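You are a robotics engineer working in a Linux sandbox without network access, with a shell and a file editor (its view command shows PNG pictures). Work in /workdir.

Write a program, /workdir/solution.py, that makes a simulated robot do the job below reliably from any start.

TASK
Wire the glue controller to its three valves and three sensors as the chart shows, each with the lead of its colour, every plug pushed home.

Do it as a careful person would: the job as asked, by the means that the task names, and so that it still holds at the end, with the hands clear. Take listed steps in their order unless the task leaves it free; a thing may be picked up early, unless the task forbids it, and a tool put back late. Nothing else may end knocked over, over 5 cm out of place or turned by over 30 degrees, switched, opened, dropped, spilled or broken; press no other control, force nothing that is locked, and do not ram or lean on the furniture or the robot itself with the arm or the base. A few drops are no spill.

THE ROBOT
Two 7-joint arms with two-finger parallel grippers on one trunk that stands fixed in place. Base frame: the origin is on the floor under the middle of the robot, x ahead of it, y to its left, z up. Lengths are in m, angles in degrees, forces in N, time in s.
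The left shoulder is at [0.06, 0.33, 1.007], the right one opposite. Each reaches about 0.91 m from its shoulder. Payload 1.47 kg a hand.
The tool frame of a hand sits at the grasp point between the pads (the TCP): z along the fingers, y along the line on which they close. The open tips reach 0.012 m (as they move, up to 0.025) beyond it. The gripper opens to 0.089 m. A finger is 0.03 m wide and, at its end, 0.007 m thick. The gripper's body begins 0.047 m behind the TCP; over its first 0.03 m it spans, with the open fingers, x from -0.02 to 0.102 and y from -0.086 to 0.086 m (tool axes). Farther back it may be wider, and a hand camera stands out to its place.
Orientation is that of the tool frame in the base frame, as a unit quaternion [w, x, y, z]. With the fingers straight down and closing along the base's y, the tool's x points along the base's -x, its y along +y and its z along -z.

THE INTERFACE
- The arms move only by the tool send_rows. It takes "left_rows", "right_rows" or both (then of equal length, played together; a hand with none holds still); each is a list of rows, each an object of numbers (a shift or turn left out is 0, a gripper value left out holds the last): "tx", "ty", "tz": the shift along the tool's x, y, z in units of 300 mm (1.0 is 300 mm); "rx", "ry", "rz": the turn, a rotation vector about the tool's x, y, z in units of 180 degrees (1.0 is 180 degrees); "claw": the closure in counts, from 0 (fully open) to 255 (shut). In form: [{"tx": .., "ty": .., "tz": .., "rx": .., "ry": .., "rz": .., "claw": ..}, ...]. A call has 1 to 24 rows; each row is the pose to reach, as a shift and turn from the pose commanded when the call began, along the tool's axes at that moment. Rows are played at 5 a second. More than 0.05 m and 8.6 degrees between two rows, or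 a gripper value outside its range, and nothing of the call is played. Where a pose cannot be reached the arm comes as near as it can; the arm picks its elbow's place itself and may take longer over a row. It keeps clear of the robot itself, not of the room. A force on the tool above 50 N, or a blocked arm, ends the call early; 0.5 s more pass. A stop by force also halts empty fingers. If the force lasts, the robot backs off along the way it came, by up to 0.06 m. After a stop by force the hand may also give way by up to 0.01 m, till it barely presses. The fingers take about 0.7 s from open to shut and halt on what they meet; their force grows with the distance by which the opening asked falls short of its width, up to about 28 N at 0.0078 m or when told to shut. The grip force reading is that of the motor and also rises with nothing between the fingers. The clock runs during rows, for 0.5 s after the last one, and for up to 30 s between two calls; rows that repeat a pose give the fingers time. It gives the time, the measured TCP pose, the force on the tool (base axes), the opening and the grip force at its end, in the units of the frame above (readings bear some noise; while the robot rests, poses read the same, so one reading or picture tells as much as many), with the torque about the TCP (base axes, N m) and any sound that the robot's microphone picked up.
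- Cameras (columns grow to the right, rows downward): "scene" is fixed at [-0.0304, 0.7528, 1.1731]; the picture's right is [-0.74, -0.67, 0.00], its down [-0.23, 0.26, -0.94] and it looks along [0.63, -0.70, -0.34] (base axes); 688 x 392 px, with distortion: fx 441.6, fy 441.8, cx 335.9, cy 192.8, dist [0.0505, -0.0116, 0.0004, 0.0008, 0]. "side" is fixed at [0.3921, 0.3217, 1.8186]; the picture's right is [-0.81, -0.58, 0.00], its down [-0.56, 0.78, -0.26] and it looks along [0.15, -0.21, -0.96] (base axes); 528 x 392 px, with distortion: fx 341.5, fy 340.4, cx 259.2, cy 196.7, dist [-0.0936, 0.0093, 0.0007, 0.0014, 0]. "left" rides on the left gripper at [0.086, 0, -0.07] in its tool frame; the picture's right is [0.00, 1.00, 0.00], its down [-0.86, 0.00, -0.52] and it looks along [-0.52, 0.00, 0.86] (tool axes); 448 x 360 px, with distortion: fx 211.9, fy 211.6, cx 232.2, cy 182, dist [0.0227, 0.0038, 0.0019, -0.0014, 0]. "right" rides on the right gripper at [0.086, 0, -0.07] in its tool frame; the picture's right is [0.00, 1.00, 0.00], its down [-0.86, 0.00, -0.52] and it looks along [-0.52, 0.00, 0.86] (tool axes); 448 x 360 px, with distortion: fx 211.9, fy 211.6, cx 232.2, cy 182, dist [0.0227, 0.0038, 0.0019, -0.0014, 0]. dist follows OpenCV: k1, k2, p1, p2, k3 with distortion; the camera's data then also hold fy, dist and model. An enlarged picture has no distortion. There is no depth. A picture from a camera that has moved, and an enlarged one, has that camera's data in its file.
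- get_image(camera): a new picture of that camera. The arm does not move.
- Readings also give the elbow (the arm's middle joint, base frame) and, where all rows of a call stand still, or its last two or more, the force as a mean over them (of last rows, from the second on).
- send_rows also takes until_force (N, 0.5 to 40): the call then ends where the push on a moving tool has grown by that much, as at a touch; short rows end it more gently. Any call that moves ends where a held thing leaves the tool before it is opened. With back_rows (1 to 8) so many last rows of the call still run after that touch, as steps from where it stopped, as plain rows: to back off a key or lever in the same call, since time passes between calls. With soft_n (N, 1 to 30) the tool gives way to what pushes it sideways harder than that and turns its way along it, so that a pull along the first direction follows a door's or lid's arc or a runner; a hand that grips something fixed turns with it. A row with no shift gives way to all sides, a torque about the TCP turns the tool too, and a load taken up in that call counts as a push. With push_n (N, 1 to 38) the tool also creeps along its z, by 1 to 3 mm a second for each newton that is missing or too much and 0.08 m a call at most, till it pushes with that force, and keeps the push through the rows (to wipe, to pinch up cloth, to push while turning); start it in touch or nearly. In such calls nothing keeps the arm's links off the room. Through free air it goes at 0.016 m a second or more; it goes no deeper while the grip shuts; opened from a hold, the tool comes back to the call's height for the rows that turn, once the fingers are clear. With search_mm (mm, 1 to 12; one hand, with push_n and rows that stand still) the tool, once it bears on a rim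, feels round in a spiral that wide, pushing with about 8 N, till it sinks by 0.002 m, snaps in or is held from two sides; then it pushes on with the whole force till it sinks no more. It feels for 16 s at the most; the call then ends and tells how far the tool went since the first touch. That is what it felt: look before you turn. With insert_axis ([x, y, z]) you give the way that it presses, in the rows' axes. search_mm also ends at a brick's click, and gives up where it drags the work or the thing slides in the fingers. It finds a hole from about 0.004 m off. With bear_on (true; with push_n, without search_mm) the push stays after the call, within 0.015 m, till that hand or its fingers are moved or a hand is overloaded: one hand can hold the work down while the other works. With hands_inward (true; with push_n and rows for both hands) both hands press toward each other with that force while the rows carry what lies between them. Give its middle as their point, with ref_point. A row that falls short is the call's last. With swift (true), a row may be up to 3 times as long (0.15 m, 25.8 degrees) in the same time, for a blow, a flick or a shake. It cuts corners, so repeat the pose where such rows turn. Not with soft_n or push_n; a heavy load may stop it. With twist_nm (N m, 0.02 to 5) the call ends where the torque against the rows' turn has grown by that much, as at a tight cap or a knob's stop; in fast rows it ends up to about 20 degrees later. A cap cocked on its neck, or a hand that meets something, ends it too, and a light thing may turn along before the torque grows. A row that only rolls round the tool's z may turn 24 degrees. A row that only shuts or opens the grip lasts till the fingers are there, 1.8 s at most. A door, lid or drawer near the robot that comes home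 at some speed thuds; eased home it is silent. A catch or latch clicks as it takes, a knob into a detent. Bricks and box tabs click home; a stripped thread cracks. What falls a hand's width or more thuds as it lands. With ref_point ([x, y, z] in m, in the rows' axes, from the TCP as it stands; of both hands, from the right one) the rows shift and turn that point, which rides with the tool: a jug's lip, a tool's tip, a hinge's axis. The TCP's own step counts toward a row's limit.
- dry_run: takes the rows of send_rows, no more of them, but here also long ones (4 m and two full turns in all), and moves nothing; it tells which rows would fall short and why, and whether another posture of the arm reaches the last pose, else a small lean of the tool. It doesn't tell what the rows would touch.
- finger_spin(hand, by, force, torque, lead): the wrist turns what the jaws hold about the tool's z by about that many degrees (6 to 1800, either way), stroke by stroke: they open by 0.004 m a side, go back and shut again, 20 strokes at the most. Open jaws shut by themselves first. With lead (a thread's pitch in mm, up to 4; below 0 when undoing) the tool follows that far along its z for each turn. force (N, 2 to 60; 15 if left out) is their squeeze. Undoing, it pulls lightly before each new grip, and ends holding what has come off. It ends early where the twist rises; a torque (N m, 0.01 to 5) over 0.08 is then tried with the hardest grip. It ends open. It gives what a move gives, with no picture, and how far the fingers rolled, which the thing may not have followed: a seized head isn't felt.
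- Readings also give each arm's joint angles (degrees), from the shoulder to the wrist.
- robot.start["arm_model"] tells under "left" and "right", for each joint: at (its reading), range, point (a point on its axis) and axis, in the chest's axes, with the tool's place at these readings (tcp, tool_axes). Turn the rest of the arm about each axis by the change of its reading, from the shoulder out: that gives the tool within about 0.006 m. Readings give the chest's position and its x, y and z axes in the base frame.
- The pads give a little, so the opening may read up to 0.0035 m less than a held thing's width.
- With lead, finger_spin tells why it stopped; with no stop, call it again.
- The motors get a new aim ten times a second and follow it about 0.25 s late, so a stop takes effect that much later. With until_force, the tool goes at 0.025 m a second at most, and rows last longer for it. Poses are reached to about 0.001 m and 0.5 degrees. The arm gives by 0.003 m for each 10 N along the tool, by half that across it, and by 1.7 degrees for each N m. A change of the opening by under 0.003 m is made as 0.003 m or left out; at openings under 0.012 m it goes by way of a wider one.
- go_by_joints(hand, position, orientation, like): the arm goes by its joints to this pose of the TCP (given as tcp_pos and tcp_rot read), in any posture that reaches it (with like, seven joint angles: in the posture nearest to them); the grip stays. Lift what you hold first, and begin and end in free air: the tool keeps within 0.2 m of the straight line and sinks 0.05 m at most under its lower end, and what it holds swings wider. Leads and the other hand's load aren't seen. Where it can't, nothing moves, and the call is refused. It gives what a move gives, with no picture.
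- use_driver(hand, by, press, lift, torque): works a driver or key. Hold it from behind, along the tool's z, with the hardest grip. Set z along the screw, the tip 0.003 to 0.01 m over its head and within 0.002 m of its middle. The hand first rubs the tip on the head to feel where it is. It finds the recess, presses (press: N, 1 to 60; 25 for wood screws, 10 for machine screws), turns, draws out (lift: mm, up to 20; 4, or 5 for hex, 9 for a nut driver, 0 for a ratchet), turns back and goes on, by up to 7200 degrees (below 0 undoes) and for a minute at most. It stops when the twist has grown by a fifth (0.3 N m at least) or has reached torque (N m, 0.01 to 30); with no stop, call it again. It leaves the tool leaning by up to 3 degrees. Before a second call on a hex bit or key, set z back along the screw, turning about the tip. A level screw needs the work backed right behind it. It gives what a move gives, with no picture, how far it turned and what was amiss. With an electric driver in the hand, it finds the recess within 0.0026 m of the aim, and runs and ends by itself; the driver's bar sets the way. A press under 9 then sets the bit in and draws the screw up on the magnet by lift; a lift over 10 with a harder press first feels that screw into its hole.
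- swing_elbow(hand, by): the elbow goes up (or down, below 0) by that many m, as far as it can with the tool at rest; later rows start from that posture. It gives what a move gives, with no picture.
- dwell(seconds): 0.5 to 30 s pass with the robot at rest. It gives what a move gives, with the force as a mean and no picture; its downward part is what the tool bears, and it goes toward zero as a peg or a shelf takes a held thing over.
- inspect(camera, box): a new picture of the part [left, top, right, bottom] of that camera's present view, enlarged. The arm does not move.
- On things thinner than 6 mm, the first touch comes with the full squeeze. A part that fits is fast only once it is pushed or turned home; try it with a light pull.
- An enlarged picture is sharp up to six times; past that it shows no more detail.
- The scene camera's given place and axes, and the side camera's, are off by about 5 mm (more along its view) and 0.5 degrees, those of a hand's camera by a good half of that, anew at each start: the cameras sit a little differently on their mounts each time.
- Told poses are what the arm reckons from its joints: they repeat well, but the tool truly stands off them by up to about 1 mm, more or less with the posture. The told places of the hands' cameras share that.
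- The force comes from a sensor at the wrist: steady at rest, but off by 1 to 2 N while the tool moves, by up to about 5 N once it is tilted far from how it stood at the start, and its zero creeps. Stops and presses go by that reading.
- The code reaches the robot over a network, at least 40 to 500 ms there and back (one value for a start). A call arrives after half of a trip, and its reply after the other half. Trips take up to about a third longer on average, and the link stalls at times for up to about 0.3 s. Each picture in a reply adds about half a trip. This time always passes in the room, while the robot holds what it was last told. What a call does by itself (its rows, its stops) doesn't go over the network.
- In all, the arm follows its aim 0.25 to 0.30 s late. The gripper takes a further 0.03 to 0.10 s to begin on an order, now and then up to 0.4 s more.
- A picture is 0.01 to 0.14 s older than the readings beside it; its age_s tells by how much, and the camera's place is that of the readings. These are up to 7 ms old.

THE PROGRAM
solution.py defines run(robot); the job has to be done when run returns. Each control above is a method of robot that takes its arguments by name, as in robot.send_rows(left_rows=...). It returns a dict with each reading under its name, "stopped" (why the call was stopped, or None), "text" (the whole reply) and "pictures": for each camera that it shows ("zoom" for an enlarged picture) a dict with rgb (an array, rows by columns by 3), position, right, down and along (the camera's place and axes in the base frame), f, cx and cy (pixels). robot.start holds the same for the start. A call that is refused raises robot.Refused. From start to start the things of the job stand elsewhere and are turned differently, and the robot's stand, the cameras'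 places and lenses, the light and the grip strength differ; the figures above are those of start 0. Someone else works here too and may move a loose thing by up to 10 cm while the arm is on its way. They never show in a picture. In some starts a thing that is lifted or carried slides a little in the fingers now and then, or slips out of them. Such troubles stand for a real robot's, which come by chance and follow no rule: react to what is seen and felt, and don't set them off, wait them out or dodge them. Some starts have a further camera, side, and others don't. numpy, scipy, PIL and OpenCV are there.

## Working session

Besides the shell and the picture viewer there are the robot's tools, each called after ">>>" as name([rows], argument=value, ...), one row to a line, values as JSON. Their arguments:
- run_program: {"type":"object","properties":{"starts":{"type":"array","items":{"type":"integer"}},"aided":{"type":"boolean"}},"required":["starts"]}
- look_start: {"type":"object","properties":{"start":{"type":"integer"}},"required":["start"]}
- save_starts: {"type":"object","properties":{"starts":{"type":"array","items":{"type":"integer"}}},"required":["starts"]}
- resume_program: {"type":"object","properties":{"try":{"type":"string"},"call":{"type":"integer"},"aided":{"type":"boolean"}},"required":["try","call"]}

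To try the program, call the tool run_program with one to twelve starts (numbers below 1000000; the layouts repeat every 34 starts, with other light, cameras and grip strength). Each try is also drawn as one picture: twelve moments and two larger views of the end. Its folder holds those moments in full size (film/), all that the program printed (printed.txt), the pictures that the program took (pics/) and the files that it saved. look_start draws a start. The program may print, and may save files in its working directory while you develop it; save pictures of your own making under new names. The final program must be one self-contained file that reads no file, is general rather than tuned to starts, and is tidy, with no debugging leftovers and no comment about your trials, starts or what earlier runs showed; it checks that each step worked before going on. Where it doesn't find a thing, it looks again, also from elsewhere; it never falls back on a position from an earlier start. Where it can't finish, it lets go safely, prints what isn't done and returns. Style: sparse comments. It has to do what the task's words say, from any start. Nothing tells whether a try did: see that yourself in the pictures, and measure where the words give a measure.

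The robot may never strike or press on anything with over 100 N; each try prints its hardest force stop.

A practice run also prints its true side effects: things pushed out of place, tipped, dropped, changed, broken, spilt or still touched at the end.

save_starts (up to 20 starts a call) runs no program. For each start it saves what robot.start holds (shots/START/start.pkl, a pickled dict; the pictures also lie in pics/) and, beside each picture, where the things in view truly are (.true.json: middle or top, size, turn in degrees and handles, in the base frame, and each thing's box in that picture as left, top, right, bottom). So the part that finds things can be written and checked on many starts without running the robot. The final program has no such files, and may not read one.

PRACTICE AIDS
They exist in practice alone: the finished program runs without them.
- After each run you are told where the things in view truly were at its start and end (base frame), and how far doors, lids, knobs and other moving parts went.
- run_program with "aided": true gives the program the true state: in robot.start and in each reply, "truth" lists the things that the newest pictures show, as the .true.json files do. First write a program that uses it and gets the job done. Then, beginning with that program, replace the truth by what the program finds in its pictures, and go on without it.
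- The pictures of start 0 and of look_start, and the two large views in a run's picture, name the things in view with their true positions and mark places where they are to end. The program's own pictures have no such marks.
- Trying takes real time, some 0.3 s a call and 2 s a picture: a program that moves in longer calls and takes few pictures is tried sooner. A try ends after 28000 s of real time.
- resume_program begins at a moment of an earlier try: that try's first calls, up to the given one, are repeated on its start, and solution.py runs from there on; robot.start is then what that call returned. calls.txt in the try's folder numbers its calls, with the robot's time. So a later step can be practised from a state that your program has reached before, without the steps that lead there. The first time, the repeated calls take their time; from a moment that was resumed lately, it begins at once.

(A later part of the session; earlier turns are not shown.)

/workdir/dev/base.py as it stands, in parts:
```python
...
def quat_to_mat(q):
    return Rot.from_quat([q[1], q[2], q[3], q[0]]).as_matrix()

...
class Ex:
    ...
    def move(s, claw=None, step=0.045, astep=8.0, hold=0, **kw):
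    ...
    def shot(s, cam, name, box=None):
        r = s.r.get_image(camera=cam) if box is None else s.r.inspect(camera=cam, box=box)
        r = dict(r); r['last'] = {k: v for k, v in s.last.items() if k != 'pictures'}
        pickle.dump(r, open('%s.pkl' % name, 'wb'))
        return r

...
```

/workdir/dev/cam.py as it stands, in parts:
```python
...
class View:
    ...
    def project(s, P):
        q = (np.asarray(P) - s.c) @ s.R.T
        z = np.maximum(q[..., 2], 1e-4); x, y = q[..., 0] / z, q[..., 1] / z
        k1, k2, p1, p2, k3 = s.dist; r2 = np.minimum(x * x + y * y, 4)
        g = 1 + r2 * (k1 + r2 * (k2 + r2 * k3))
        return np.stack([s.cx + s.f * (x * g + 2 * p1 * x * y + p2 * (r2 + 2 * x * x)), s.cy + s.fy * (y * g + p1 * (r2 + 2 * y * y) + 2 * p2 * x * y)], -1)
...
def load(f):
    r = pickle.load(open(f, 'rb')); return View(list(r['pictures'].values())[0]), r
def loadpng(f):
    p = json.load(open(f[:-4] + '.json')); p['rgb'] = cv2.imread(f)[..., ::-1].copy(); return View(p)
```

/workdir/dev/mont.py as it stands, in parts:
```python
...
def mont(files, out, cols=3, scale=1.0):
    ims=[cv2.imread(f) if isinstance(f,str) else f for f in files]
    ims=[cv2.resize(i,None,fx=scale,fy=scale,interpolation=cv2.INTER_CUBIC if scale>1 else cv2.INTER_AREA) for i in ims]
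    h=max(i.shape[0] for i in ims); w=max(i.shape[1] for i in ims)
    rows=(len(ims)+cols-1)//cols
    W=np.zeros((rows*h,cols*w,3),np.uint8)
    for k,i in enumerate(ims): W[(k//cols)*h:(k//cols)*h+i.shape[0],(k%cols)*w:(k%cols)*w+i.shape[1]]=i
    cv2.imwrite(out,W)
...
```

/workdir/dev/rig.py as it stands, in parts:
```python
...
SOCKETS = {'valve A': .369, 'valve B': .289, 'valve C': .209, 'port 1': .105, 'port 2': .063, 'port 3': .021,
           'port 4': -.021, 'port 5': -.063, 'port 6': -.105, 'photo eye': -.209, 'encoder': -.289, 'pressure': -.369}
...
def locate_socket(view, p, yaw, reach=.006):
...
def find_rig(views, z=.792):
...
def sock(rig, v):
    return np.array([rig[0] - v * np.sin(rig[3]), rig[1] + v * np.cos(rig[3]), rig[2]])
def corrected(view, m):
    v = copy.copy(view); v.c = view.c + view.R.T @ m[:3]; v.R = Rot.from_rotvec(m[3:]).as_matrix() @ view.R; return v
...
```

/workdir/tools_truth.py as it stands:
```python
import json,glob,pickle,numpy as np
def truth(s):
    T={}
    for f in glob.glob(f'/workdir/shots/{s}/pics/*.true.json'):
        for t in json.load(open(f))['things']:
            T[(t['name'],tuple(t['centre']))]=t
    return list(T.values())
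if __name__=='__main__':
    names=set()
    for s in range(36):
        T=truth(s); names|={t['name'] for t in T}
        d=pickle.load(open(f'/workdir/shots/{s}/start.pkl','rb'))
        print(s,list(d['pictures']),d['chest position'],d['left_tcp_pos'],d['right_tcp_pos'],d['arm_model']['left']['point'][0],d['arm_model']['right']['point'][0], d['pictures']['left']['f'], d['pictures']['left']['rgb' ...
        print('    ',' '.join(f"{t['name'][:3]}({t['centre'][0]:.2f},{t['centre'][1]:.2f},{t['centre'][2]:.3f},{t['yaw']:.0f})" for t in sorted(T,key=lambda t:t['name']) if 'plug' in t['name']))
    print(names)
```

```bash
cd /workdir; cat >> dev/rig.py <<'E'
def adjust2(views, rig):
    V0 = np.array(list(SOCKETS.values()))
    x = np.r_[rig, np.zeros(12), np.zeros(12)]
    for reach in (.014, .006):
        obs = []
        for h, v in views:
            w = corrected(v, x[4 + 6 * h:10 + 6 * h])
            for k in range(12):
                q, c = locate_socket(w, sock(x, V0[k] + x[16 + k]), x[3], reach)
                if c > .85: obs.append((h, v, k, w.project(q), np.linalg.norm(q - w.c)))
        def res(x):
            d = x[16:]
            return np.r_[np.concatenate([(corrected(v, x[4 + 6 * h:10 + 6 * h]).project(sock(x, V0[k] + d[k])) - uv) / v.f * r / .0005 for h, v, k, uv, r in obs]),
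                         x[4:16] / np.tile([.003] * 3 + [.005] * 3, 2), d / np.r_[[.005] * 3, [.001] * 6, [.005] * 3]]
        sol = least_squares(res, x, loss='soft_l1', x_scale=.003); x = sol.x
    return x, obs, sol
E
cat > /tmp/t.py <<'E'
import sys,time; sys.path.insert(0,'dev')
from cam import *; from rig import *
np.set_printoptions(suppress=True,linewidth=200)
for s in (0,3,4,6,9,13,14,17,19,20,21,22):
    V=[load(f'runs/010_start{s}/{n}.pkl')[0] for n in 'rl0 rl1 rr0 rr1'.split()]
    S=[loadpng(f'runs/010_start{s}/pics/000_{h}.png') for h in ('left','right')]
    t=time.time(); (sc,x,y,yaw)=find_rig(V)
    X,obs,sol=adjust2([(0,V[0]),(0,V[1]),(1,V[2]),(1,V[3]),(0,S[0]),(1,S[1])],np.array([x,y,.792,yaw]))
    C=np.sqrt(np.diag(np.linalg.inv(sol.jac.T@sol.jac)))
    print(s,X[:3].round(4),'yaw %.2f'%np.degrees(X[3]),(X[4:16]*1e3).round(1),(X[16:]*1e3).round(1),'rms %.2f'%(np.sqrt((sol.fun[:-24]**2).mean())*.5))
print((C*1e3).round(1))
E
python3 /tmp/t.py
```

```text
0 [0.682  0.0686 0.7894] yaw 0.02 [ 1.5 -0.7  3.1  3.8 -1.9 -4.3 -0.7  2.9 -2.6  5.   8.8  5.2] [ 2.4  2.2  2.1  0.6  0.3  0.  -0.2 -0.4 -0.4 -1.6 -1.7 -2.1] rms 0.11
3 [ 0.582  -0.0803  0.7905] yaw 0.09 [ 2.   0.3 -2.2 -0.5 -9.2  2.6 -1.8  0.3  2.4 -1.8 -0.4  0.3] [-0.4 -0.2  0.2 -0.5 -0.2 -0.1 -0.   0.3  0.5 -0.1 -0.   0.2] rms 0.09
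4 [0.6313 0.0201 0.7904] yaw -0.17 [-0.   1.5  2.9  0.   0.6 -1.9 -0.7 -2.8 -3.2  1.9  7.3 -3.1] [ 1.   0.8  0.8 -0.3 -0.2 -0.1 -0.   0.1  0.4 -0.   0.5  1.2] rms 0.11
6 [ 0.6831 -0.0306  0.7887] yaw 0.30 [ 1.1 -0.7 -0.2 -2.2 -4.4 -0.2 -0.1 -0.6 -0.  -1.2  3.1 11.1] [ 1.7  1.6  1.7  0.4  0.3  0.1 -0.  -0.3 -0.4 -2.1 -2.5 -3.6] rms 0.10
9 [0.6329 0.0193 0.7873] yaw -0.13 [ 0.9  2.  -3.5  5.5  0.6 -2.9  1.3 -1.   3.9  0.2 -0.6 -3.7] [ 2.4  1.9  1.6  0.2  0.2  0.2 -0.1 -0.2 -0.3 -1.7 -2.  -2.2] rms 0.08
13 [ 0.6819 -0.0293  0.791 ] yaw 0.54 [-1.2  0.   0.4  5.9 -4.1  7.4  1.2 -0.5 -0.4 -2.5  1.2 12. ] [ 0.4  0.8  1.  -0.   0.   0.   0.1  0.  -0.  -1.3 -1.4 -2.1] rms 0.09
14 [ 0.6819 -0.0804  0.7924] yaw 0.13 [-1.6 -0.1 -0.2  1.8 -3.1  5.9  1.4  0.9  0.3  1.   1.1  2. ] [ 1.7  1.4  1.2  0.1  0.1 -0.  -0.1 -0.  -0.1 -1.2 -1.2 -1.1] rms 0.09
17 [ 0.6818 -0.1306  0.7901] yaw 0.33 [-3.5  2.9 -1.7  1.8  2.7  0.6 -2.3  0.7  2.4  0.2 -0.5  1.9] [ 2.4  2.4  2.1  0.4  0.4  0.2 -0.  -0.3 -0.5 -2.4 -3.3 -4.2] rms 0.08
19 [ 0.6819 -0.0808  0.7875] yaw 0.01 [ 3.5 -2.4 -5.2  2.9  0.2  4.4  3.   0.4  3.9 -0.8 -1.2 -1. ] [ 2.1  1.8  1.4  0.3  0.1  0.1 -0.1 -0.1 -0.2 -1.9 -2.5 -2.9] rms 0.15
20 [0.5832 0.0695 0.7863] yaw -0.11 [-1.6 -2.2  1.8  1.2  3.5 -0.8  2.5  1.8 -1.9  2.5 -1.6  1.9] [ 1.8  1.6  1.6  0.3  0.3  0.  -0.1 -0.2 -0.2 -1.5 -1.7 -2. ] rms 0.11
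21 [ 0.5823 -0.0793  0.7919] yaw -0.00 [-0.3  0.3 -2.8  0.1 -3.5  2.2 -0.6  1.5  3.5  0.6  0.5 -0.3] [-0.2  0.   0.3 -0.   0.   0.1  0.   0.  -0.  -1.  -1.  -1.1] rms 0.11
22 [ 0.6301 -0.1305  0.7958] yaw 0.29 [-0.9  1.7  0.2  2.9  1.   6.   1.8  1.6  0.2  5.3 -3.7 -1.4] [ 2.   1.8  1.7  0.3  0.   0.2  0.1 -0.2 -0.4 -1.6 -2.  -2.4] rms 0.21
[0.9 0.6 2.1 1.5 1.5 2.  2.4 5.1 4.  1.9 0.8 1.5 2.4 3.2 1.6 1.3 0.9 0.7 0.6 0.6 0.6 0.5 0.5 0.5 0.6 0.7 0.9 1. ]
```

```bash
cd /workdir; cat > /tmp/t.py <<'E'
from tools_truth import truth
import numpy as np
print(truth(0)[0])
for s in range(34):
    T=truth(s)
    print(s,sorted({tuple(t['size']) for t in T if 'plug' in t['name']})[:3],sorted({t['centre'][2] for t in T if 'plug' in t['name']}),[(t['name'],t.get('top') or t.get('centre'),t['size']) for t in T if 'plug' not in t['name']][:2])
E
PYTHONPATH=. python3 /tmp/t.py | cut -c1-260
```

```text
{'name': 'red lead', 'centre': [0.649, -0.342, 0.743], 'corners': [[0.677, -0.424, 0.742], [0.657, -0.239, 0.748], [0.608, -0.25, 0.748], [0.645, -0.429, 0.742]], 'top_z': 0.748, 'box': [0, 210, 22, 231]}Traceback (most recent call last):
  File "/tmp/t.py", line 6, in <module>
    print(s,sorted({tuple(t['size']) for t in T if 'plug' in t['name']})[:3],sorted({t['centre'][2] for t in T if 'plug' in t['name']}),[(t['name'],t.get('top') or t.get('centre'),t['size']) for t in T if 'plug' not in t['name']][:2])
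                                                                                                                                                                                    ~^^^^^^^^
KeyError: 'size'
```

```bash
cd /workdir; cat > /tmp/t.py <<'E'
from tools_truth import truth
import numpy as np
for t in truth(0)[:8]: print(t)
for s in range(34):
    T=truth(s)
    print(s,sorted({tuple(t['size']) for t in T if 'plug' in t['name']})[:3],sorted({t['centre'][2] for t in T if 'plug' in t['name']}),[(t['name'][:8],t.get('top') or t.get('centre'),t.get('size')) for t in T if 'plug' not in t['name'] and 'lead' not in t['name']][:2])
E
PYTHONPATH=. python3 /tmp/t.py | cut -c1-250
```

```text
{'name': 'red lead', 'centre': [0.649, -0.342, 0.743], 'corners': [[0.677, -0.424, 0.742], [0.657, -0.239, 0.748], [0.608, -0.25, 0.748], [0.645, -0.429, 0.742]], 'top_z': 0.748, 'box': [0, 210, 22, 231]}
{'name': 'red plug', 'centre': [0.602, -0.226, 0.748], 'size': [0.015, 0.015, 0.054], 'yaw': -74.0, 'tilt': 90, 'foot_top_z': [0.74, 0.755], 'box': [4, 203, 30, 213]}
{'name': 'red plug', 'centre': [0.651, -0.214, 0.748], 'size': [0.015, 0.015, 0.054], 'yaw': -70.0, 'tilt': 90, 'foot_top_z': [0.74, 0.755], 'box': [22, 219, 45, 229]}
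{'name': 'yellow lead', 'centre': [0.448, 0.471, 0.743], 'corners': [[0.509, 0.39, 0.748], [0.436, 0.549, 0.742], [0.402, 0.54, 0.742], [0.464, 0.37, 0.748]], 'top_z': 0.748, 'box': [288, 114, 389, 171]}
{'name': 'yellow plug', 'centre': [0.473, 0.347, 0.748], 'size': [0.015, 0.015, 0.054], 'yaw': -73.0, 'tilt': 90, 'foot_top_z': [0.74, 0.755], 'box': [263, 148, 289, 161]}
{'name': 'yellow plug', 'centre': [0.519, 0.367, 0.748], 'size': [0.015, 0.015, 0.054], 'yaw': -70.0, 'tilt': 90, 'foot_top_z': [0.74, 0.755], 'box': [270, 168, 296, 180]}
{'name': 'blue lead', 'centre': [0.506, 0.07, 0.744], 'corners': [[0.571, 0.153, 0.748], [0.52, 0.169, 0.749], [0.461, 0.0, 0.742], [0.492, -0.013, 0.742]], 'top_z': 0.749, 'box': [95, 146, 189, 195]}
{'name': 'blue plug', 'centre': [0.531, 0.191, 0.748], 'size': [0.015, 0.015, 0.054], 'yaw': -85.0, 'tilt': 88, 'foot_top_z': [0.739, 0.757], 'box': [188, 173, 212, 186]}
0 [(0.015, 0.015, 0.054)] [0.748] []
1 [(0.015, 0.015, 0.054)] [0.748] []
2 [(0.015, 0.015, 0.054)] [0.748] []
3 [(0.015, 0.015, 0.054)] [0.748] []
4 [(0.015, 0.015, 0.054)] [0.748] []
5 [(0.015, 0.015, 0.054)] [0.748] []
6 [(0.015, 0.015, 0.054)] [0.748] []
7 [(0.015, 0.015, 0.054)] [0.748] []
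8 [(0.015, 0.015, 0.054)] [0.748] []
9 [(0.015, 0.015, 0.054)] [0.748] []
10 [(0.015, 0.015, 0.054)] [0.748] []
11 [(0.015, 0.015, 0.054)] [0.748] []
12 [(0.015, 0.015, 0.054)] [0.748] []
13 [(0.015, 0.015, 0.054)] [0.748] []
14 [(0.015, 0.015, 0.054)] [0.748] []
15 [(0.015, 0.015, 0.054)] [0.748] []
16 [(0.015, 0.015, 0.054)] [0.748] []
17 [(0.015, 0.015, 0.054)] [0.748] []
18 [(0.015, 0.015, 0.054)] [0.748] []
19 [(0.015, 0.015, 0.054)] [0.748] []
20 [(0.015, 0.015, 0.054)] [0.748, 0.751] []
21 [(0.015, 0.015, 0.054)] [0.748] []
22 [(0.015, 0.015, 0.054)] [0.748] []
23 [(0.015, 0.015, 0.054)] [0.748] []
24 [(0.015, 0.015, 0.054)] [0.748] []
25 [(0.015, 0.015, 0.054)] [0.748] []
26 [(0.015, 0.015, 0.054)] [0.748] []
27 [(0.015, 0.015, 0.054)] [0.748] []
28 [(0.015, 0.015, 0.054)] [0.748] []
29 [(0.015, 0.015, 0.054)] [0.748] []
30 [(0.015, 0.015, 0.054)] [0.748] []
31 [(0.015, 0.015, 0.054)] [0.748] []
32 [(0.015, 0.015, 0.054)] [0.748] []
33 [(0.015, 0.015, 0.054)] [0.748] []
```

```bash
cd /workdir; cp dev/base.py solution.py; cat >> solution.py <<'E'

def run(robot):
    e = Ex(robot)
    e.move(left=[0.52, 0.15, 0.90, -90, 30, 0], right=[0.52, -0.22, 0.93, 90, 90, 0], claw=170)
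    e.shot('right', 'a0')
    e.move(left=[0.52, 0.15, 0.90, 0, 30, 0])
    e.shot('right', 'a1')
    e.move(left=[0.52, 0.15, 0.90, -90, 0, 0])
    e.shot('right', 'a2')
    e.move(left=[0.52, 0.15, 0.90, 0, 0, 0])
    e.shot('right', 'a3')
    for rows in ([{'tx': .1}], [{'tx': .1}, {'ty': 2.5}, {'tx': .1, 'rz': .9}], [{'ty': 1.2}, {'ty': 1.2, 'rz': -.9}]):
        r = robot.dry_run(left_rows=rows)
        print({k: v for k, v in r.items() if k not in ('truth', 'pictures')})
E
```

```text
(no output)
```

>>> run_program(starts=[0])

```text
start 0: the program ran to its end; ended at 13 s after 11 calls; force stops 0; side effects: none; picture: runs/011_start0/film.png
truly, at the start (base frame, m): red lead middle [0.649, -0.342, 0.743]; red plug middle [0.602, -0.226, 0.748], turned -74.0 degrees; red plug middle [0.651, -0.214, 0.748], turned -70.0 degrees; yellow lead middle [0.448, 0.471, 0.743]; yellow plug middle [0.473, 0.347, 0.748], turned -73.0 degrees; yellow plug middle [0.519, 0.367, 0.748], turned -70.0 degrees; blue lead middle [0.506, 0.07, 0.744]; blue plug middle [0.531, 0.191, 0.748], turned -85.0 degrees; blue plug middle [0.581, 0.175, 0.748], turned -114.0 degrees; white lead middle [0.467, -0.234, 0.743]; white plug middle [0.441, -0.11, 0.748], turned -84.0 degrees; white plug middle [0.491, -0.11, 0.748], turned -89.0 degrees; green lead middle [0.506, 0.385, 0.744]; green plug middle [0.551, 0.266, 0.748], turned -109.0 degrees; green plug middle [0.593, 0.293, 0.748], turned -138.0 degrees; black lead middle [0.479, 0.084, 0.744]
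truly, at the end (base frame, m): red lead middle [0.649, -0.342, 0.743]; red plug middle [0.602, -0.226, 0.748], turned -74.0 degrees; red plug middle [0.651, -0.214, 0.748], turned -70.0 degrees; yellow lead middle [0.448, 0.471, 0.743]; yellow plug middle [0.473, 0.347, 0.748], turned -73.0 degrees; yellow plug middle [0.519, 0.367, 0.748], turned -70.0 degrees; blue lead middle [0.506, 0.07, 0.744]; blue plug middle [0.531, 0.191, 0.748], turned -85.0 degrees; blue plug middle [0.581, 0.175, 0.748], turned -114.0 degrees; white lead middle [0.467, -0.234, 0.743]; white plug middle [0.441, -0.11, 0.748], turned -84.0 degrees; white plug middle [0.491, -0.11, 0.748], turned -89.0 degrees; green lead middle [0.506, 0.385, 0.744]; green plug middle [0.551, 0.266, 0.748], turned -109.0 degrees; green plug middle [0.593, 0.293, 0.748], turned -138.0 degrees; black lead middle [0.479, 0.084, 0.744]
move left [0.52, 0.15, 0.9, -90.0, 30.0, 0.0] err [0.4, 1.2, -0.2, 0.0, -0.0, 0.2] F [-0.5, -0.6, 0.5] w 0.0296 q [75, 18, -69, 123, 56, 61, -116]   dt 4.0 rt 3.6
move right [0.52, -0.22, 0.93, 90.0, 90.0, 0.0] err [0.0, -0.1, 0.4, 0.2, -0.1, 0.2] F [-3.3, -0.6, -0.6] w 0.0296 q [11, 34, -33, 117, 84, 114, -150]   dt 4.0 rt 3.6
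move left [0.52, 0.15, 0.9, 0.0, 30.0, 0.0] err [0.4, 0.4, -0.6, -0.1, 0.2, 0.1] F [0.1, -0.2, -0.8] w 0.0296 q [117, 45, -92, 138, 67, 30, -20]   dt 3.0 rt 2.9
move left [0.52, 0.15, 0.9, -90.0, 0.0, 0.0] err [-0.3, -0.5, 0.2, -0.2, -0.1, -0.1] F [-0.3, -0.4, 0.0] w 0.0296 q [88, 27, -74, 116, 30, 60, -91]   dt 3.1 rt 2.8
move left [0.52, 0.15, 0.9, 0.0, 0.0, 0.0] err [0.5, 0.1, -0.2, 0.3, 0.1, -0.0] F [-0.2, -0.1, -0.1] w 0.0296 q [93, 44, -86, 114, 48, 70, -12]   dt 3.1 rt 2.8
{'stopped': None, 'text': 'every row is in reach', 'every row is in reach': ''}
{'stopped': None, 'text': 'left hand would fall short: row 2, 3 (row 2: the arm is stretched; short by 0.405 m and 0.0 degrees; another posture of the arm reaches the last pose)', 'left hand would fall short': 'row 2, 3 (row 2: the arm is stretched; short by 0.405 m and 0.0 degrees; another posture of the arm reaches the last pose)'}
{'stopped': None, 'text': 'left hand would fall short: row 2 (row 2: joint 7 at its end (1 is at the shoulder); short by 0.002 m and 23.0 degrees; another posture of the arm reaches the last pose)', 'left hand would fall short': 'row 2 (row 2: joint 7 at its end (1 is at the shoulder); short by 0.002 m and 23.0 degrees; another posture of the arm reaches the last pose)'}
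```

```bash
cd /workdir; cat > /tmp/t.py <<'E'
import sys; sys.path.insert(0,'dev')
from cam import *; from base import quat_to_mat; from mont import mont
ims=[]
for n in 'a0 a1 a2 a3'.split():
    v,r=load(f'runs/011_start0/{n}.pkl'); L=r['last']; p=np.array(L['left_tcp_pos']); R=quat_to_mat(L['left_tcp_rot'])
    im=cv2.resize(v.rgb[...,::-1],None,fx=2,fy=2,interpolation=cv2.INTER_CUBIC)
    ax=1 if n in('a0','a2') else 0
    for a in np.arange(-.1,.101,.02):
        for z in np.arange(-.2,.041,.02):
            q=np.zeros(3); q[ax]=a; q[2]=z
            u=v.project(p+R@q)*2+.5
            cv2.circle(im,tuple(int(k) for k in u),2 if abs(a)>1e-6 and abs(z)>1e-6 else 3,(0,0,255) if abs(a)>1e-6 and abs(z)>1e-6 else (0,255,0),-1)
    ims.append(im[:620,100:800])
mont(ims,'/tmp/m.png',2,1.0)
E
python3 /tmp/t.py
```

```text
(no output)
```

View /tmp/m.png

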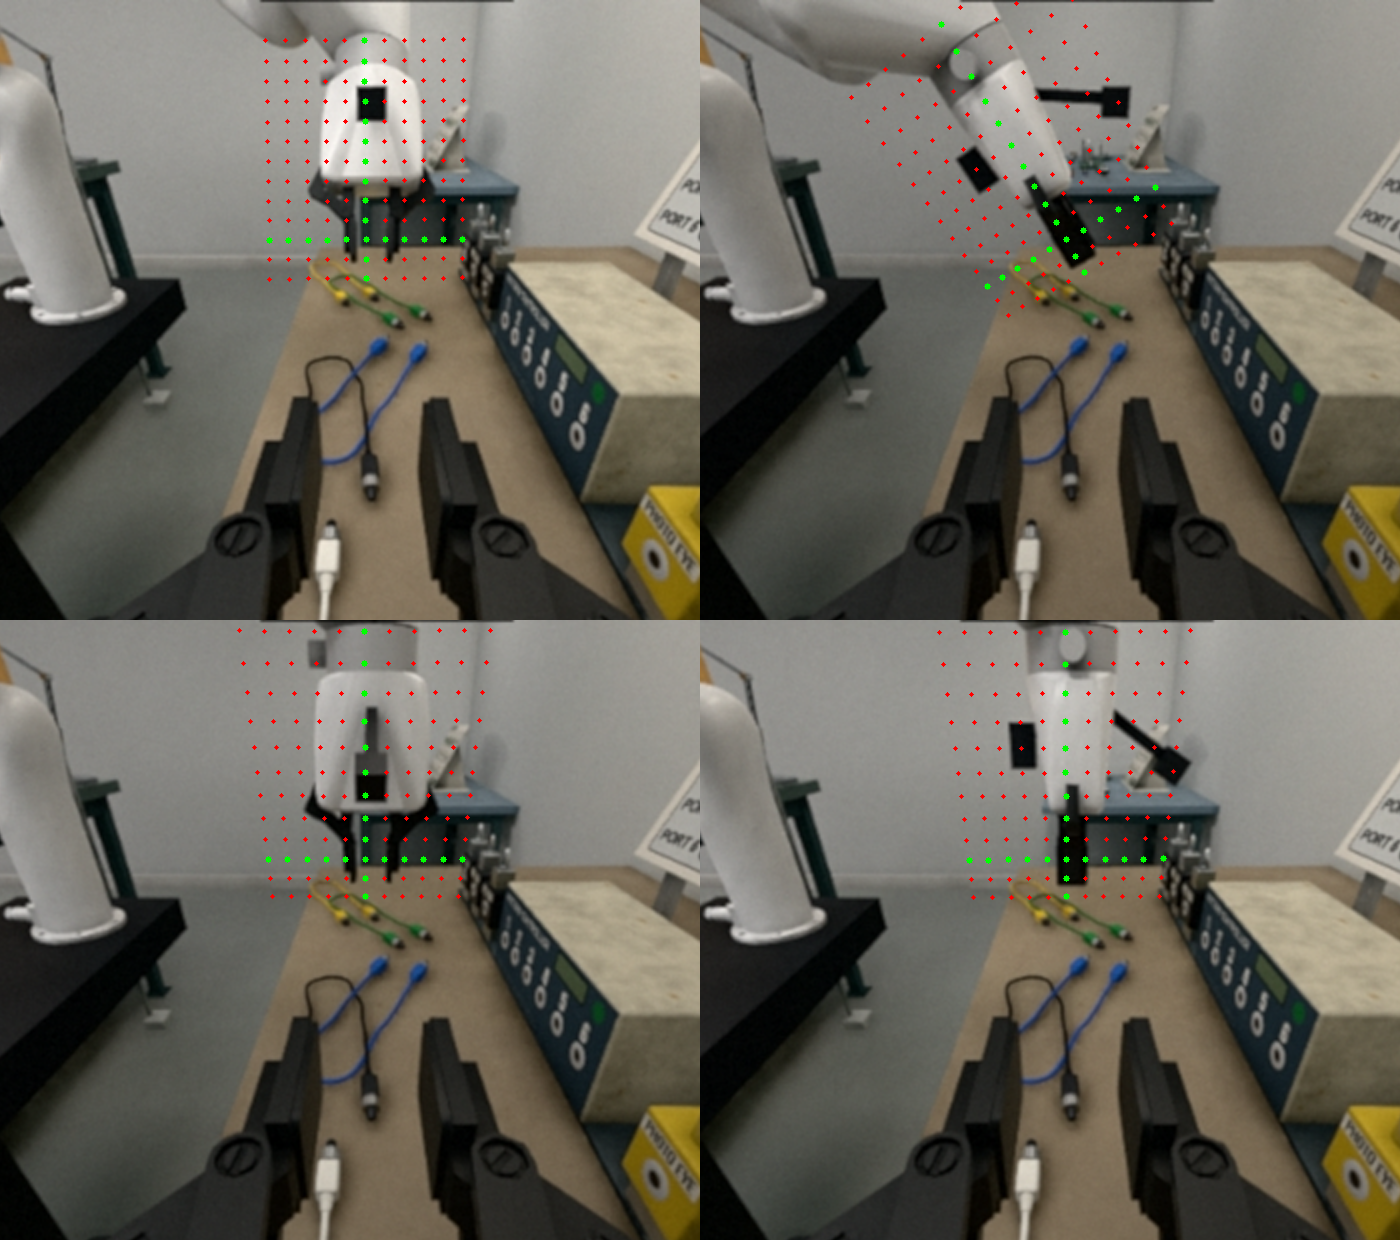

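```bash
mkdir -p /workdir/src; cd /workdir; cat > src/a_head.py <<'E'
"""Wires the glue controller to its valves and sensors.

Poses are [x, y, z, heading, pitch, roll]: heading is the way a held plug points, pitch leans the hand
back over the cable, roll turns it about the plug.
"""
import cv2
import numpy as np
from scipy.optimize import least_squares
from scipy.spatial.transform import Rotation

CHART = {'red': ('port 1', 'valve A'), 'yellow': ('port 2', 'valve B'), 'blue': ('port 3', 'valve C'),
         'green': ('port 4', 'encoder'), 'white': ('port 5', 'photo eye'), 'black': ('port 6', 'pressure')}
# Rough place of each socket along the rig (left is positive); the true ones are measured.
PATTERN = {'valve A': .370, 'valve B': .290, 'valve C': .210, 'port 1': .105, 'port 2': .063, 'port 3': .021,
           'port 4': -.021, 'port 5': -.063, 'port 6': -.105, 'photo eye': -.210, 'encoder': -.290, 'pressure': -.370}
SIDE = {'left': 1, 'right': -1}
OTHER = {'left': 'right', 'right': 'left'}
UP = np.array([0., 0., 1.])
SOCKET_HEIGHT = .051
PITCH = 30.


def wrap(angle):
    return (angle + 180) % 360 - 180


def direction(heading, tilt=0.):
    a, b = np.radians(heading), np.radians(tilt)
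    return np.stack(np.broadcast_arrays(np.cos(a) * np.cos(b), np.sin(a) * np.cos(b), np.sin(b)), -1)


def frame(heading, pitch, roll):
    return Rotation.from_euler('ZXY', [heading, roll, -pitch], degrees=True).as_matrix() * [1, -1, -1]


def unit(v):
    return v / np.linalg.norm(v, axis=-1, keepdims=True)


class View:
    """A picture with its camera; mount is the camera's true shift and turn from its told place."""

    def __init__(self, picture, hand):
        self.hand = hand
        self.rgb = np.asarray(picture['rgb'], np.float32)
        self.gray = self.rgb.mean(2)
        u, _, vt = np.linalg.svd(np.array([picture['right'], picture['down'], picture['along']], float))
        self.told = np.array(picture['position'], float), u @ vt
        self.focal = np.array([picture['f'], picture.get('fy', picture['f'])])
        self.centre = np.array([picture['cx'], picture['cy']])
        self.dist = np.array(picture.get('dist', np.zeros(5)), float)
        self.remount(np.zeros(6))

    def remount(self, mount):
        position, axes = self.told
        self.position = position + axes.T @ mount[:3]
        self.axes = Rotation.from_rotvec(mount[3:]).as_matrix() @ axes
        return self

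    def project(self, points):
        q = (points - self.position) @ self.axes.T
        n = q[..., :2] / np.maximum(q[..., 2:], 1e-4)
        if self.dist.any():
            k1, k2, p1, p2, k3 = self.dist
            x, y = n[..., 0], n[..., 1]
            r2 = np.minimum(x * x + y * y, 4)
            gain = 1 + r2 * (k1 + r2 * (k2 + r2 * k3))
            n = np.stack([x * gain + 2 * p1 * x * y + p2 * (r2 + 2 * x * x),
                          y * gain + p1 * (r2 + 2 * y * y) + 2 * p2 * x * y], -1)
        return n * self.focal + self.centre

    def sample(self, image, points):
        """Values of an image at a 2-D array of points; NaN outside the picture."""
        uv = self.project(points).astype(np.float32)
        return cv2.remap(image, uv[..., 0], uv[..., 1], cv2.INTER_LINEAR, borderValue=(np.nan,) * 4)


E
cat > src/b_rig.py <<'E'
class Rig:
    """The row of sockets. Its axes: out from the faces toward the robot, along to the left, up from the table."""

    def __init__(self, origin, yaw):
        self.origin, self.yaw = np.array(origin, float), yaw
        self.along = dict(PATTERN)
        self.table = origin[2] - SOCKET_HEIGHT

    def at(self, out, along, up=0.):
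        out, along, up = (np.asarray(a, float)[..., None] for a in (out, along, up))
        foot = np.r_[self.origin[:2], self.table]
        return foot - out * direction(self.yaw) + along * direction(self.yaw + 90) + up * UP

    def local(self, points):
        d = points - np.r_[self.origin[:2], self.table]
        return np.stack([-d @ direction(self.yaw), d @ direction(self.yaw + 90), d[..., 2]], -1)

    def socket(self, name):
        return self.origin + self.along[name] * direction(self.yaw + 90)

    def pose(self, out, along, up, heading=0., pitch=PITCH, roll=0.):
        return np.r_[self.at(out, along, up), self.yaw + heading, pitch, roll]


def find_rig(views):
    """Finds the row of light rings with dark middles."""
    step, best = .002, (0.,)
    y, x = np.mgrid[-.7:.7:step, .45:.95:step]
    for z in (.79, .77, .81):
        grid, score = np.dstack([x, y, np.full_like(x, z)]), 0
        for view in views:
            ring = np.min([view.sample(view.gray, grid + [0, .0072 * np.cos(a), .0072 * np.sin(a)])
                           for a in np.arange(6) * np.pi / 3], 0)
            hole = view.sample(view.gray, grid)
            score = np.maximum(score, np.nan_to_num((ring - hole) / (ring + hole + 20)).clip(0, .4))
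        score = cv2.GaussianBlur(cv2.dilate(score, np.ones((5, 5), np.uint8)), (0, 0), 2)
        for yaw in np.arange(-15, 15.1, .5):
            shifts = np.round(-np.outer(list(PATTERN.values()), direction(yaw + 90)[1::-1]) / step).astype(int)
            total = sum(np.roll(score, shift, (0, 1)) for shift in shifts)
            k = np.unravel_index(np.argmax(total), total.shape)
            best = max(best, (float(total[k]), x[k], y[k], z, yaw))
        if best[0] > 2:
            return Rig(best[1:4], best[4])
    return None


def locate_socket(view, guess, yaw, reach):
    """The point of the face plane on which an empty socket shows, or None."""
    step, half = .00025, 32
    k = np.arange(-half - int(reach / step), half + int(reach / step) + 1) * step
    points = guess + k[None, :, None] * direction(yaw + 90) + k[:, None, None] * UP
    patch = view.sample(view.gray, points)
    if np.isnan(patch).any():
        return None
    r = np.hypot(*np.mgrid[-half:half + 1, -half:half + 1]) * step
    disc = (r <= half * step).astype(np.float32)
    model = np.clip((r - .0045) / .002, -.5, .5).astype(np.float32)
    model = (model - model[disc > 0].mean()) * disc
    match, mean, square = (cv2.matchTemplate(a, b, cv2.TM_CCORR) for a, b in
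                           ((patch, model / np.linalg.norm(model)), (patch, disc), (patch * patch, disc)))
    match /= np.sqrt(np.maximum(square - mean * mean / disc.sum(), 0) + 25 * disc.sum())
    j, i = np.unravel_index(np.argmax(match), match.shape)
    if match[j, i] < .85 or min(i, j) == 0 or max(i, j) == len(match) - 1:
        return None
    return points[j + half, i + half]


def calibrate(rig, views):
    """Adjusts the rig and both camera mounts to the sockets seen; gives the mounts and the sockets seen."""
    names, nominal = list(PATTERN), np.array(list(PATTERN.values()))
    spread = np.r_[np.tile([.003] * 3 + [.005] * 3, 2), [.0007 if 'port' in n else .004 for n in names]]

    def apply(x):
        rig.origin, rig.yaw, rig.along = x[:3], np.degrees(x[3]), dict(zip(names, nominal + x[16:]))
        mounts = {'left': x[4:10], 'right': x[10:16]}
        for view in views:
            view.remount(mounts[view.hand])
        return mounts

    def misfit(x):
        apply(x)
        errors = [(view.project(rig.socket(name)) - uv) * weight for view, name, uv, weight in seen]
        return np.concatenate(errors + [x[4:] / spread])

    x = np.r_[rig.origin, np.radians(rig.yaw), np.zeros(24)]
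    for reach in (.014, .006):
        apply(x)
        found = [(v, n, locate_socket(v, rig.socket(n), rig.yaw, reach)) for v in views for n in names]
        seen = [(v, n, v.project(p), 1 / (v.focal * .0005 / np.linalg.norm(p - v.position) + .2))
                for v, n, p in found if p is not None]
        x = least_squares(misfit, x, loss='soft_l1', x_scale=.003).x
    rig.table = x[2] - SOCKET_HEIGHT
    return apply(x), {name for _, name, _, _ in seen}


E
cat > src/d_arms.py <<'E'
class Arms:
    """Straight moves between poses, and pictures from the hands."""

    def __init__(self, robot):
        self.robot, self.reply = robot, robot.start
        self.mounts = {hand: np.zeros(6) for hand in SIDE}
        self.aim = {hand: self.measured(hand, -180 * side) for hand, side in SIDE.items()}

    def measured(self, hand, near=None):
        w, x, y, z = self.reply[hand + '_tcp_rot']
        axes = Rotation.from_quat([x, y, z, w]).as_matrix() * [1, -1, -1]
        heading, roll, pitch = Rotation.from_matrix(axes).as_euler('ZXY', degrees=True)
        near = self.aim[hand][3] if near is None else near
        return np.r_[self.reply[hand + '_tcp_pos'], near + wrap(heading - near), -pitch, roll]

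    def width(self, hand):
        return self.reply[hand + '_grip_width']

    def force(self, hand):
        return np.array(self.reply[hand + '_force'])

    def rows(self, hand, poses, opening=None):
        start = self.aim[hand]
        axes, rows = frame(*start[3:]), []
        for pose in poses:
            turn = Rotation.from_matrix(axes.T @ frame(*pose[3:])).as_rotvec(degrees=True)
            values = np.r_[axes.T @ (pose[:3] - start[:3]) / .3, turn / 180]
            rows.append(dict(zip(('tx', 'ty', 'tz', 'rx', 'ry', 'rz'), values.tolist())))
            if opening is not None:
                rows[-1]['claw'] = int(np.clip(round(255 * (1 - opening / .0888)), 0, 255))
        return rows

    def path(self, hand, goals, step, turn):
        poses = [self.aim[hand]]
        for goal in np.atleast_2d(goals):
            start, d = poses[-1], goal - poses[-1]
            n = int(np.ceil(max(1, np.linalg.norm(d[:3]) / step, np.hypot(d[3], np.abs(d[4:]).sum()) / turn)))
            poses += [start + d * k / n for k in range(1, n + 1)]
        return poses[1:]

    def move(self, goals, opening=None, step=.04, turn=8., hold=0, **options):
        """Takes each hand through its goal poses; gives why it was stopped, or None."""
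        paths = {hand: self.path(hand, goal, step, turn) for hand, goal in goals.items()}
        count = max(map(len, paths.values())) + hold
        paths = {hand: path + path[-1:] * (count - len(path)) for hand, path in paths.items()}
        for k in range(0, count, 20):
            rows = {hand + '_rows': self.rows(hand, path[k:k + 20], opening) for hand, path in paths.items()}
            self.reply = self.robot.send_rows(**rows, **options)
            stopped = self.reply['stopped']
            for hand, path in paths.items():
                self.aim[hand] = path[k:k + 20][-1]
                off = self.measured(hand) - self.aim[hand]
                if stopped or 'push_n' in options or np.linalg.norm(off[:3]) > .012 or np.abs(off[3:]).max() > 4:
                    self.aim[hand] = self.measured(hand)
            if stopped:
                return stopped
        return None

    def look(self, hand, box=None):
        reply = self.robot.get_image(camera=hand) if box is None else self.robot.inspect(camera=hand, box=box)
        return View(reply['pictures'][hand if box is None else 'zoom'], hand).remount(self.mounts[hand])


E
cat > dev/survey_run.py <<'E'
import pickle
def run(robot):
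    arms = Arms(robot)
    store = {}
    def shot(name, hand, box=None):
        r = robot.get_image(camera=hand) if box is None else robot.inspect(camera=hand, box=box)
        pic = list(r['pictures'].values())[0]
        store[name] = dict(pic=pic, hand=hand, truth=r.get('truth'), pose=arms.measured(hand), width=arms.width(hand))
        return View(pic, hand).remount(arms.mounts[hand])
    views = [View(robot.start['pictures'][h], h) for h in SIDE]
    for h in SIDE: store['s' + h[0]] = dict(pic=robot.start['pictures'][h], hand=h, truth=robot.start['truth'])
    st = [arms.move({h: [.47, -.03 + .25 * s, 1.0, 0, 45, 0] for h, s in SIDE.items()})]
    wide = [shot('r%s%d' % (h[0], k), h, box) for h in SIDE for k, box in enumerate(([0, 0, 250, 200], [198, 0, 448, 200]))]
    rig = find_rig(wide); views += wide
    for k, (u, v, z, hd, p, r) in enumerate([(.17, .16, .17, 0, 30, -30), (.17, .33, .17, 0, 30, 30), (.16, .27, .17, -70, 30, 0)]):
        st.append(arms.move({h: rig.pose(u, s * v, z, s * hd, p, s * r) for h, s in SIDE.items()}))
        views += [shot('c%s%d' % (h[0], k), h) for h in SIDE]
    arms.mounts, seen = calibrate(rig, views)
    st.append(arms.move({h: rig.pose(.225, s * .26, .29, 0, 15) for h, s in SIDE.items()}))
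    for h in SIDE:
        for k, box in enumerate(([0, 0, 268, 215], [180, 0, 448, 215])): shot('m%s%d' % (h[0], k), h, box)
    store['rig'] = (rig.origin, rig.yaw, rig.along, arms.mounts)
    pickle.dump(store, open('store.pkl', 'wb'))
    print(rig.origin.round(4), round(rig.yaw, 2), len(seen), [s for s in st if s])
E
cat src/a_head.py src/b_rig.py src/d_arms.py dev/survey_run.py > solution.py
```

```text
(no output)
```

>>> run_program(starts=[0,1,2,3], aided=true)

```text
start 0: the program ran to its end; ended at 18 s after 20 calls; force stops 0; side effects: none; picture: runs/012_start0/film.png
truly, at the start (base frame, m): red lead middle [0.649, -0.342, 0.743]; red plug middle [0.602, -0.226, 0.748], turned -74.0 degrees; red plug middle [0.651, -0.214, 0.748], turned -70.0 degrees; yellow lead middle [0.448, 0.471, 0.743]; yellow plug middle [0.473, 0.347, 0.748], turned -73.0 degrees; yellow plug middle [0.519, 0.367, 0.748], turned -70.0 degrees; blue lead middle [0.506, 0.07, 0.744]; blue plug middle [0.531, 0.191, 0.748], turned -85.0 degrees; blue plug middle [0.581, 0.175, 0.748], turned -114.0 degrees; white lead middle [0.467, -0.234, 0.743]; white plug middle [0.441, -0.11, 0.748], turned -84.0 degrees; white plug middle [0.491, -0.11, 0.748], turned -89.0 degrees; green lead middle [0.506, 0.385, 0.744]; green plug middle [0.551, 0.266, 0.748], turned -109.0 degrees; green plug middle [0.593, 0.293, 0.748], turned -138.0 degrees; black lead middle [0.479, 0.084, 0.744]
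truly, at the end (base frame, m): red lead middle [0.649, -0.342, 0.743]; red plug middle [0.602, -0.226, 0.748], turned -74.0 degrees; red plug middle [0.651, -0.214, 0.748], turned -70.0 degrees; yellow lead middle [0.448, 0.471, 0.743]; yellow plug middle [0.473, 0.347, 0.748], turned -73.0 degrees; yellow plug middle [0.519, 0.367, 0.748], turned -70.0 degrees; blue lead middle [0.506, 0.07, 0.744]; blue plug middle [0.531, 0.191, 0.748], turned -85.0 degrees; blue plug middle [0.581, 0.175, 0.748], turned -114.0 degrees; white lead middle [0.467, -0.234, 0.743]; white plug middle [0.441, -0.11, 0.748], turned -84.0 degrees; white plug middle [0.491, -0.11, 0.748], turned -89.0 degrees; green lead middle [0.506, 0.385, 0.744]; green plug middle [0.551, 0.266, 0.748], turned -109.0 degrees; green plug middle [0.593, 0.293, 0.748], turned -138.0 degrees; black lead middle [0.479, 0.084, 0.744]
[0.682  0.0689 0.7892] 0.05 12 []

start 1: the program ran to its end; ended at 29 s after 20 calls; force stops 0; side effects: none; picture: runs/012_start1/film.png
truly, at the start (base frame, m): red lead middle [0.528, -0.344, 0.743]; red plug middle [0.455, -0.241, 0.748], turned -64.0 degrees; red plug middle [0.501, -0.22, 0.748], turned -61.0 degrees; yellow lead middle [0.377, 0.334, 0.743]; yellow plug middle [0.35, 0.21, 0.748], turned -96.0 degrees; yellow plug middle [0.4, 0.21, 0.748], turned -94.0 degrees; blue lead middle [0.544, -0.108, 0.743]; blue plug middle [0.496, 0.007, 0.748], turned -76.0 degrees; blue plug middle [0.545, 0.02, 0.748], turned -73.0 degrees; white lead middle [0.374, -0.4, 0.743]; white plug middle [0.359, -0.275, 0.748], turned -89.0 degrees; white plug middle [0.408, -0.279, 0.748], turned -93.0 degrees; green lead middle [0.551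, 0.336, 0.743]; green plug middle [0.493, 0.234, 0.748], turned -116.0 degrees; green plug middle [0.535, 0.207, 0.748], turned -126.0 degrees; black lead middle [0.4, -0.068, 0.743]
truly, at the end (base frame, m): red lead middle [0.528, -0.344, 0.743]; red plug middle [0.455, -0.241, 0.748], turned -64.0 degrees; red plug middle [0.501, -0.22, 0.748], turned -61.0 degrees; yellow lead middle [0.377, 0.334, 0.743]; yellow plug middle [0.35, 0.21, 0.748], turned -96.0 degrees; yellow plug middle [0.4, 0.21, 0.748], turned -94.0 degrees; blue lead middle [0.544, -0.108, 0.743]; blue plug middle [0.496, 0.007, 0.748], turned -76.0 degrees; blue plug middle [0.545, 0.02, 0.748], turned -73.0 degrees; white lead middle [0.374, -0.4, 0.743]; white plug middle [0.359, -0.275, 0.748], turned -89.0 degrees; white plug middle [0.408, -0.279, 0.748], turned -93.0 degrees; green lead middle [0.551, 0.336, 0.743]; green plug middle [0.493, 0.234, 0.748], turned -116.0 degrees; green plug middle [0.535, 0.207, 0.748], turned -126.0 degrees; black lead middle [0.4, -0.068, 0.743]
[ 0.5821 -0.0303  0.7897] -0.08 12 []

start 2: the program ran to its end; ended at 23 s after 20 calls; force stops 0; side effects: none; picture: runs/012_start2/film.png
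truly, at the start (base frame, m): red lead middle [0.555, -0.308, 0.743]; red plug middle [0.52, -0.187, 0.748], turned -84.0 degrees; red plug middle [0.57, -0.183, 0.748], turned -80.0 degrees; yellow lead middle [0.426, 0.394, 0.743]; yellow plug middle [0.409, 0.269, 0.748], turned -92.0 degrees; yellow plug middle [0.459, 0.272, 0.748], turned -92.0 degrees; blue lead middle [0.495, -0.046, 0.743]; blue plug middle [0.488, 0.08, 0.748], turned -97.0 degrees; blue plug middle [0.538, 0.073, 0.748], turned -94.0 degrees; white lead middle [0.385, -0.275, 0.743]; white plug middle [0.393, -0.149, 0.748], turned -102.0 degrees; white plug middle [0.441, -0.162, 0.748], turned -103.0 degrees; green lead middle [0.492, 0.284, 0.743]; green plug middle [0.507, 0.155, 0.748], turned -51.0 degrees; green plug middle [0.548, 0.184, 0.748], turned -64.0 degrees; black lead middle [0.4, 0.081, 0.743]
truly, at the end (base frame, m): red lead middle [0.555, -0.308, 0.743]; red plug middle [0.52, -0.187, 0.748], turned -84.0 degrees; red plug middle [0.57, -0.183, 0.748], turned -80.0 degrees; yellow lead middle [0.426, 0.394, 0.743]; yellow plug middle [0.409, 0.269, 0.748], turned -92.0 degrees; yellow plug middle [0.459, 0.272, 0.748], turned -92.0 degrees; blue lead middle [0.495, -0.046, 0.743]; blue plug middle [0.488, 0.08, 0.748], turned -97.0 degrees; blue plug middle [0.538, 0.073, 0.748], turned -94.0 degrees; white lead middle [0.385, -0.275, 0.743]; white plug middle [0.393, -0.149, 0.748], turned -102.0 degrees; white plug middle [0.441, -0.162, 0.748], turned -103.0 degrees; green lead middle [0.492, 0.284, 0.743]; green plug middle [0.507, 0.155, 0.748], turned -51.0 degrees; green plug middle [0.548, 0.184, 0.748], turned -64.0 degrees; black lead middle [0.4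, 0.081, 0.743]
[0.6311 0.0707 0.79  ] 0.08 12 []

start 3: the program ran to its end; ended at 25 s after 20 calls; force stops 0; side effects: none; picture: runs/012_start3/film.png
truly, at the start (base frame, m): red lead middle [0.456, -0.433, 0.744]; red plug middle [0.499, -0.313, 0.748], turned -149.0 degrees; red plug middle [0.54, -0.34, 0.748], turned -165.0 degrees; yellow lead middle [0.309, 0.298, 0.742]; yellow plug middle [0.345, 0.178, 0.748], turned -101.0 degrees; yellow plug middle [0.389, 0.201, 0.748], turned -133.0 degrees; blue lead middle [0.461, -0.22, 0.743]; blue plug middle [0.456, -0.091, 0.748], turned -106.0 degrees; blue plug middle [0.505, -0.104, 0.748], turned -104.0 degrees; white lead middle [0.398, -0.446, 0.744]; white plug middle [0.34, -0.334, 0.748], turned -6.0 degrees; white plug middle [0.388, -0.32, 0.748], turned -4.0 degrees; green lead middle [0.541, 0.23, 0.743]; green plug middle [0.468, 0.135, 0.748], turned -123.0 degrees; green plug middle [0.507, 0.104, 0.748], turned -131.0 degrees; black lead middle [0.352, -0.101, 0.743]
truly, at the end (base frame, m): red lead middle [0.456, -0.433, 0.744]; red plug middle [0.499, -0.313, 0.748], turned -149.0 degrees; red plug middle [0.54, -0.34, 0.748], turned -165.0 degrees; yellow lead middle [0.309, 0.298, 0.742]; yellow plug middle [0.345, 0.178, 0.748], turned -101.0 degrees; yellow plug middle [0.389, 0.201, 0.748], turned -133.0 degrees; blue lead middle [0.461, -0.22, 0.743]; blue plug middle [0.456, -0.091, 0.748], turned -106.0 degrees; blue plug middle [0.505, -0.104, 0.748], turned -104.0 degrees; white lead middle [0.398, -0.446, 0.744]; white plug middle [0.34, -0.334, 0.748], turned -6.0 degrees; white plug middle [0.388, -0.32, 0.748], turned -4.0 degrees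; green lead middle [0.541, 0.23, 0.743]; green plug middle [0.468, 0.135, 0.748], turned -123.0 degrees; green plug middle [0.507, 0.104, 0.748], turned -131.0 degrees; black lead middle [0.352, -0.101, 0.743]
[ 0.581  -0.0804  0.7924] 0.07 12 []
```

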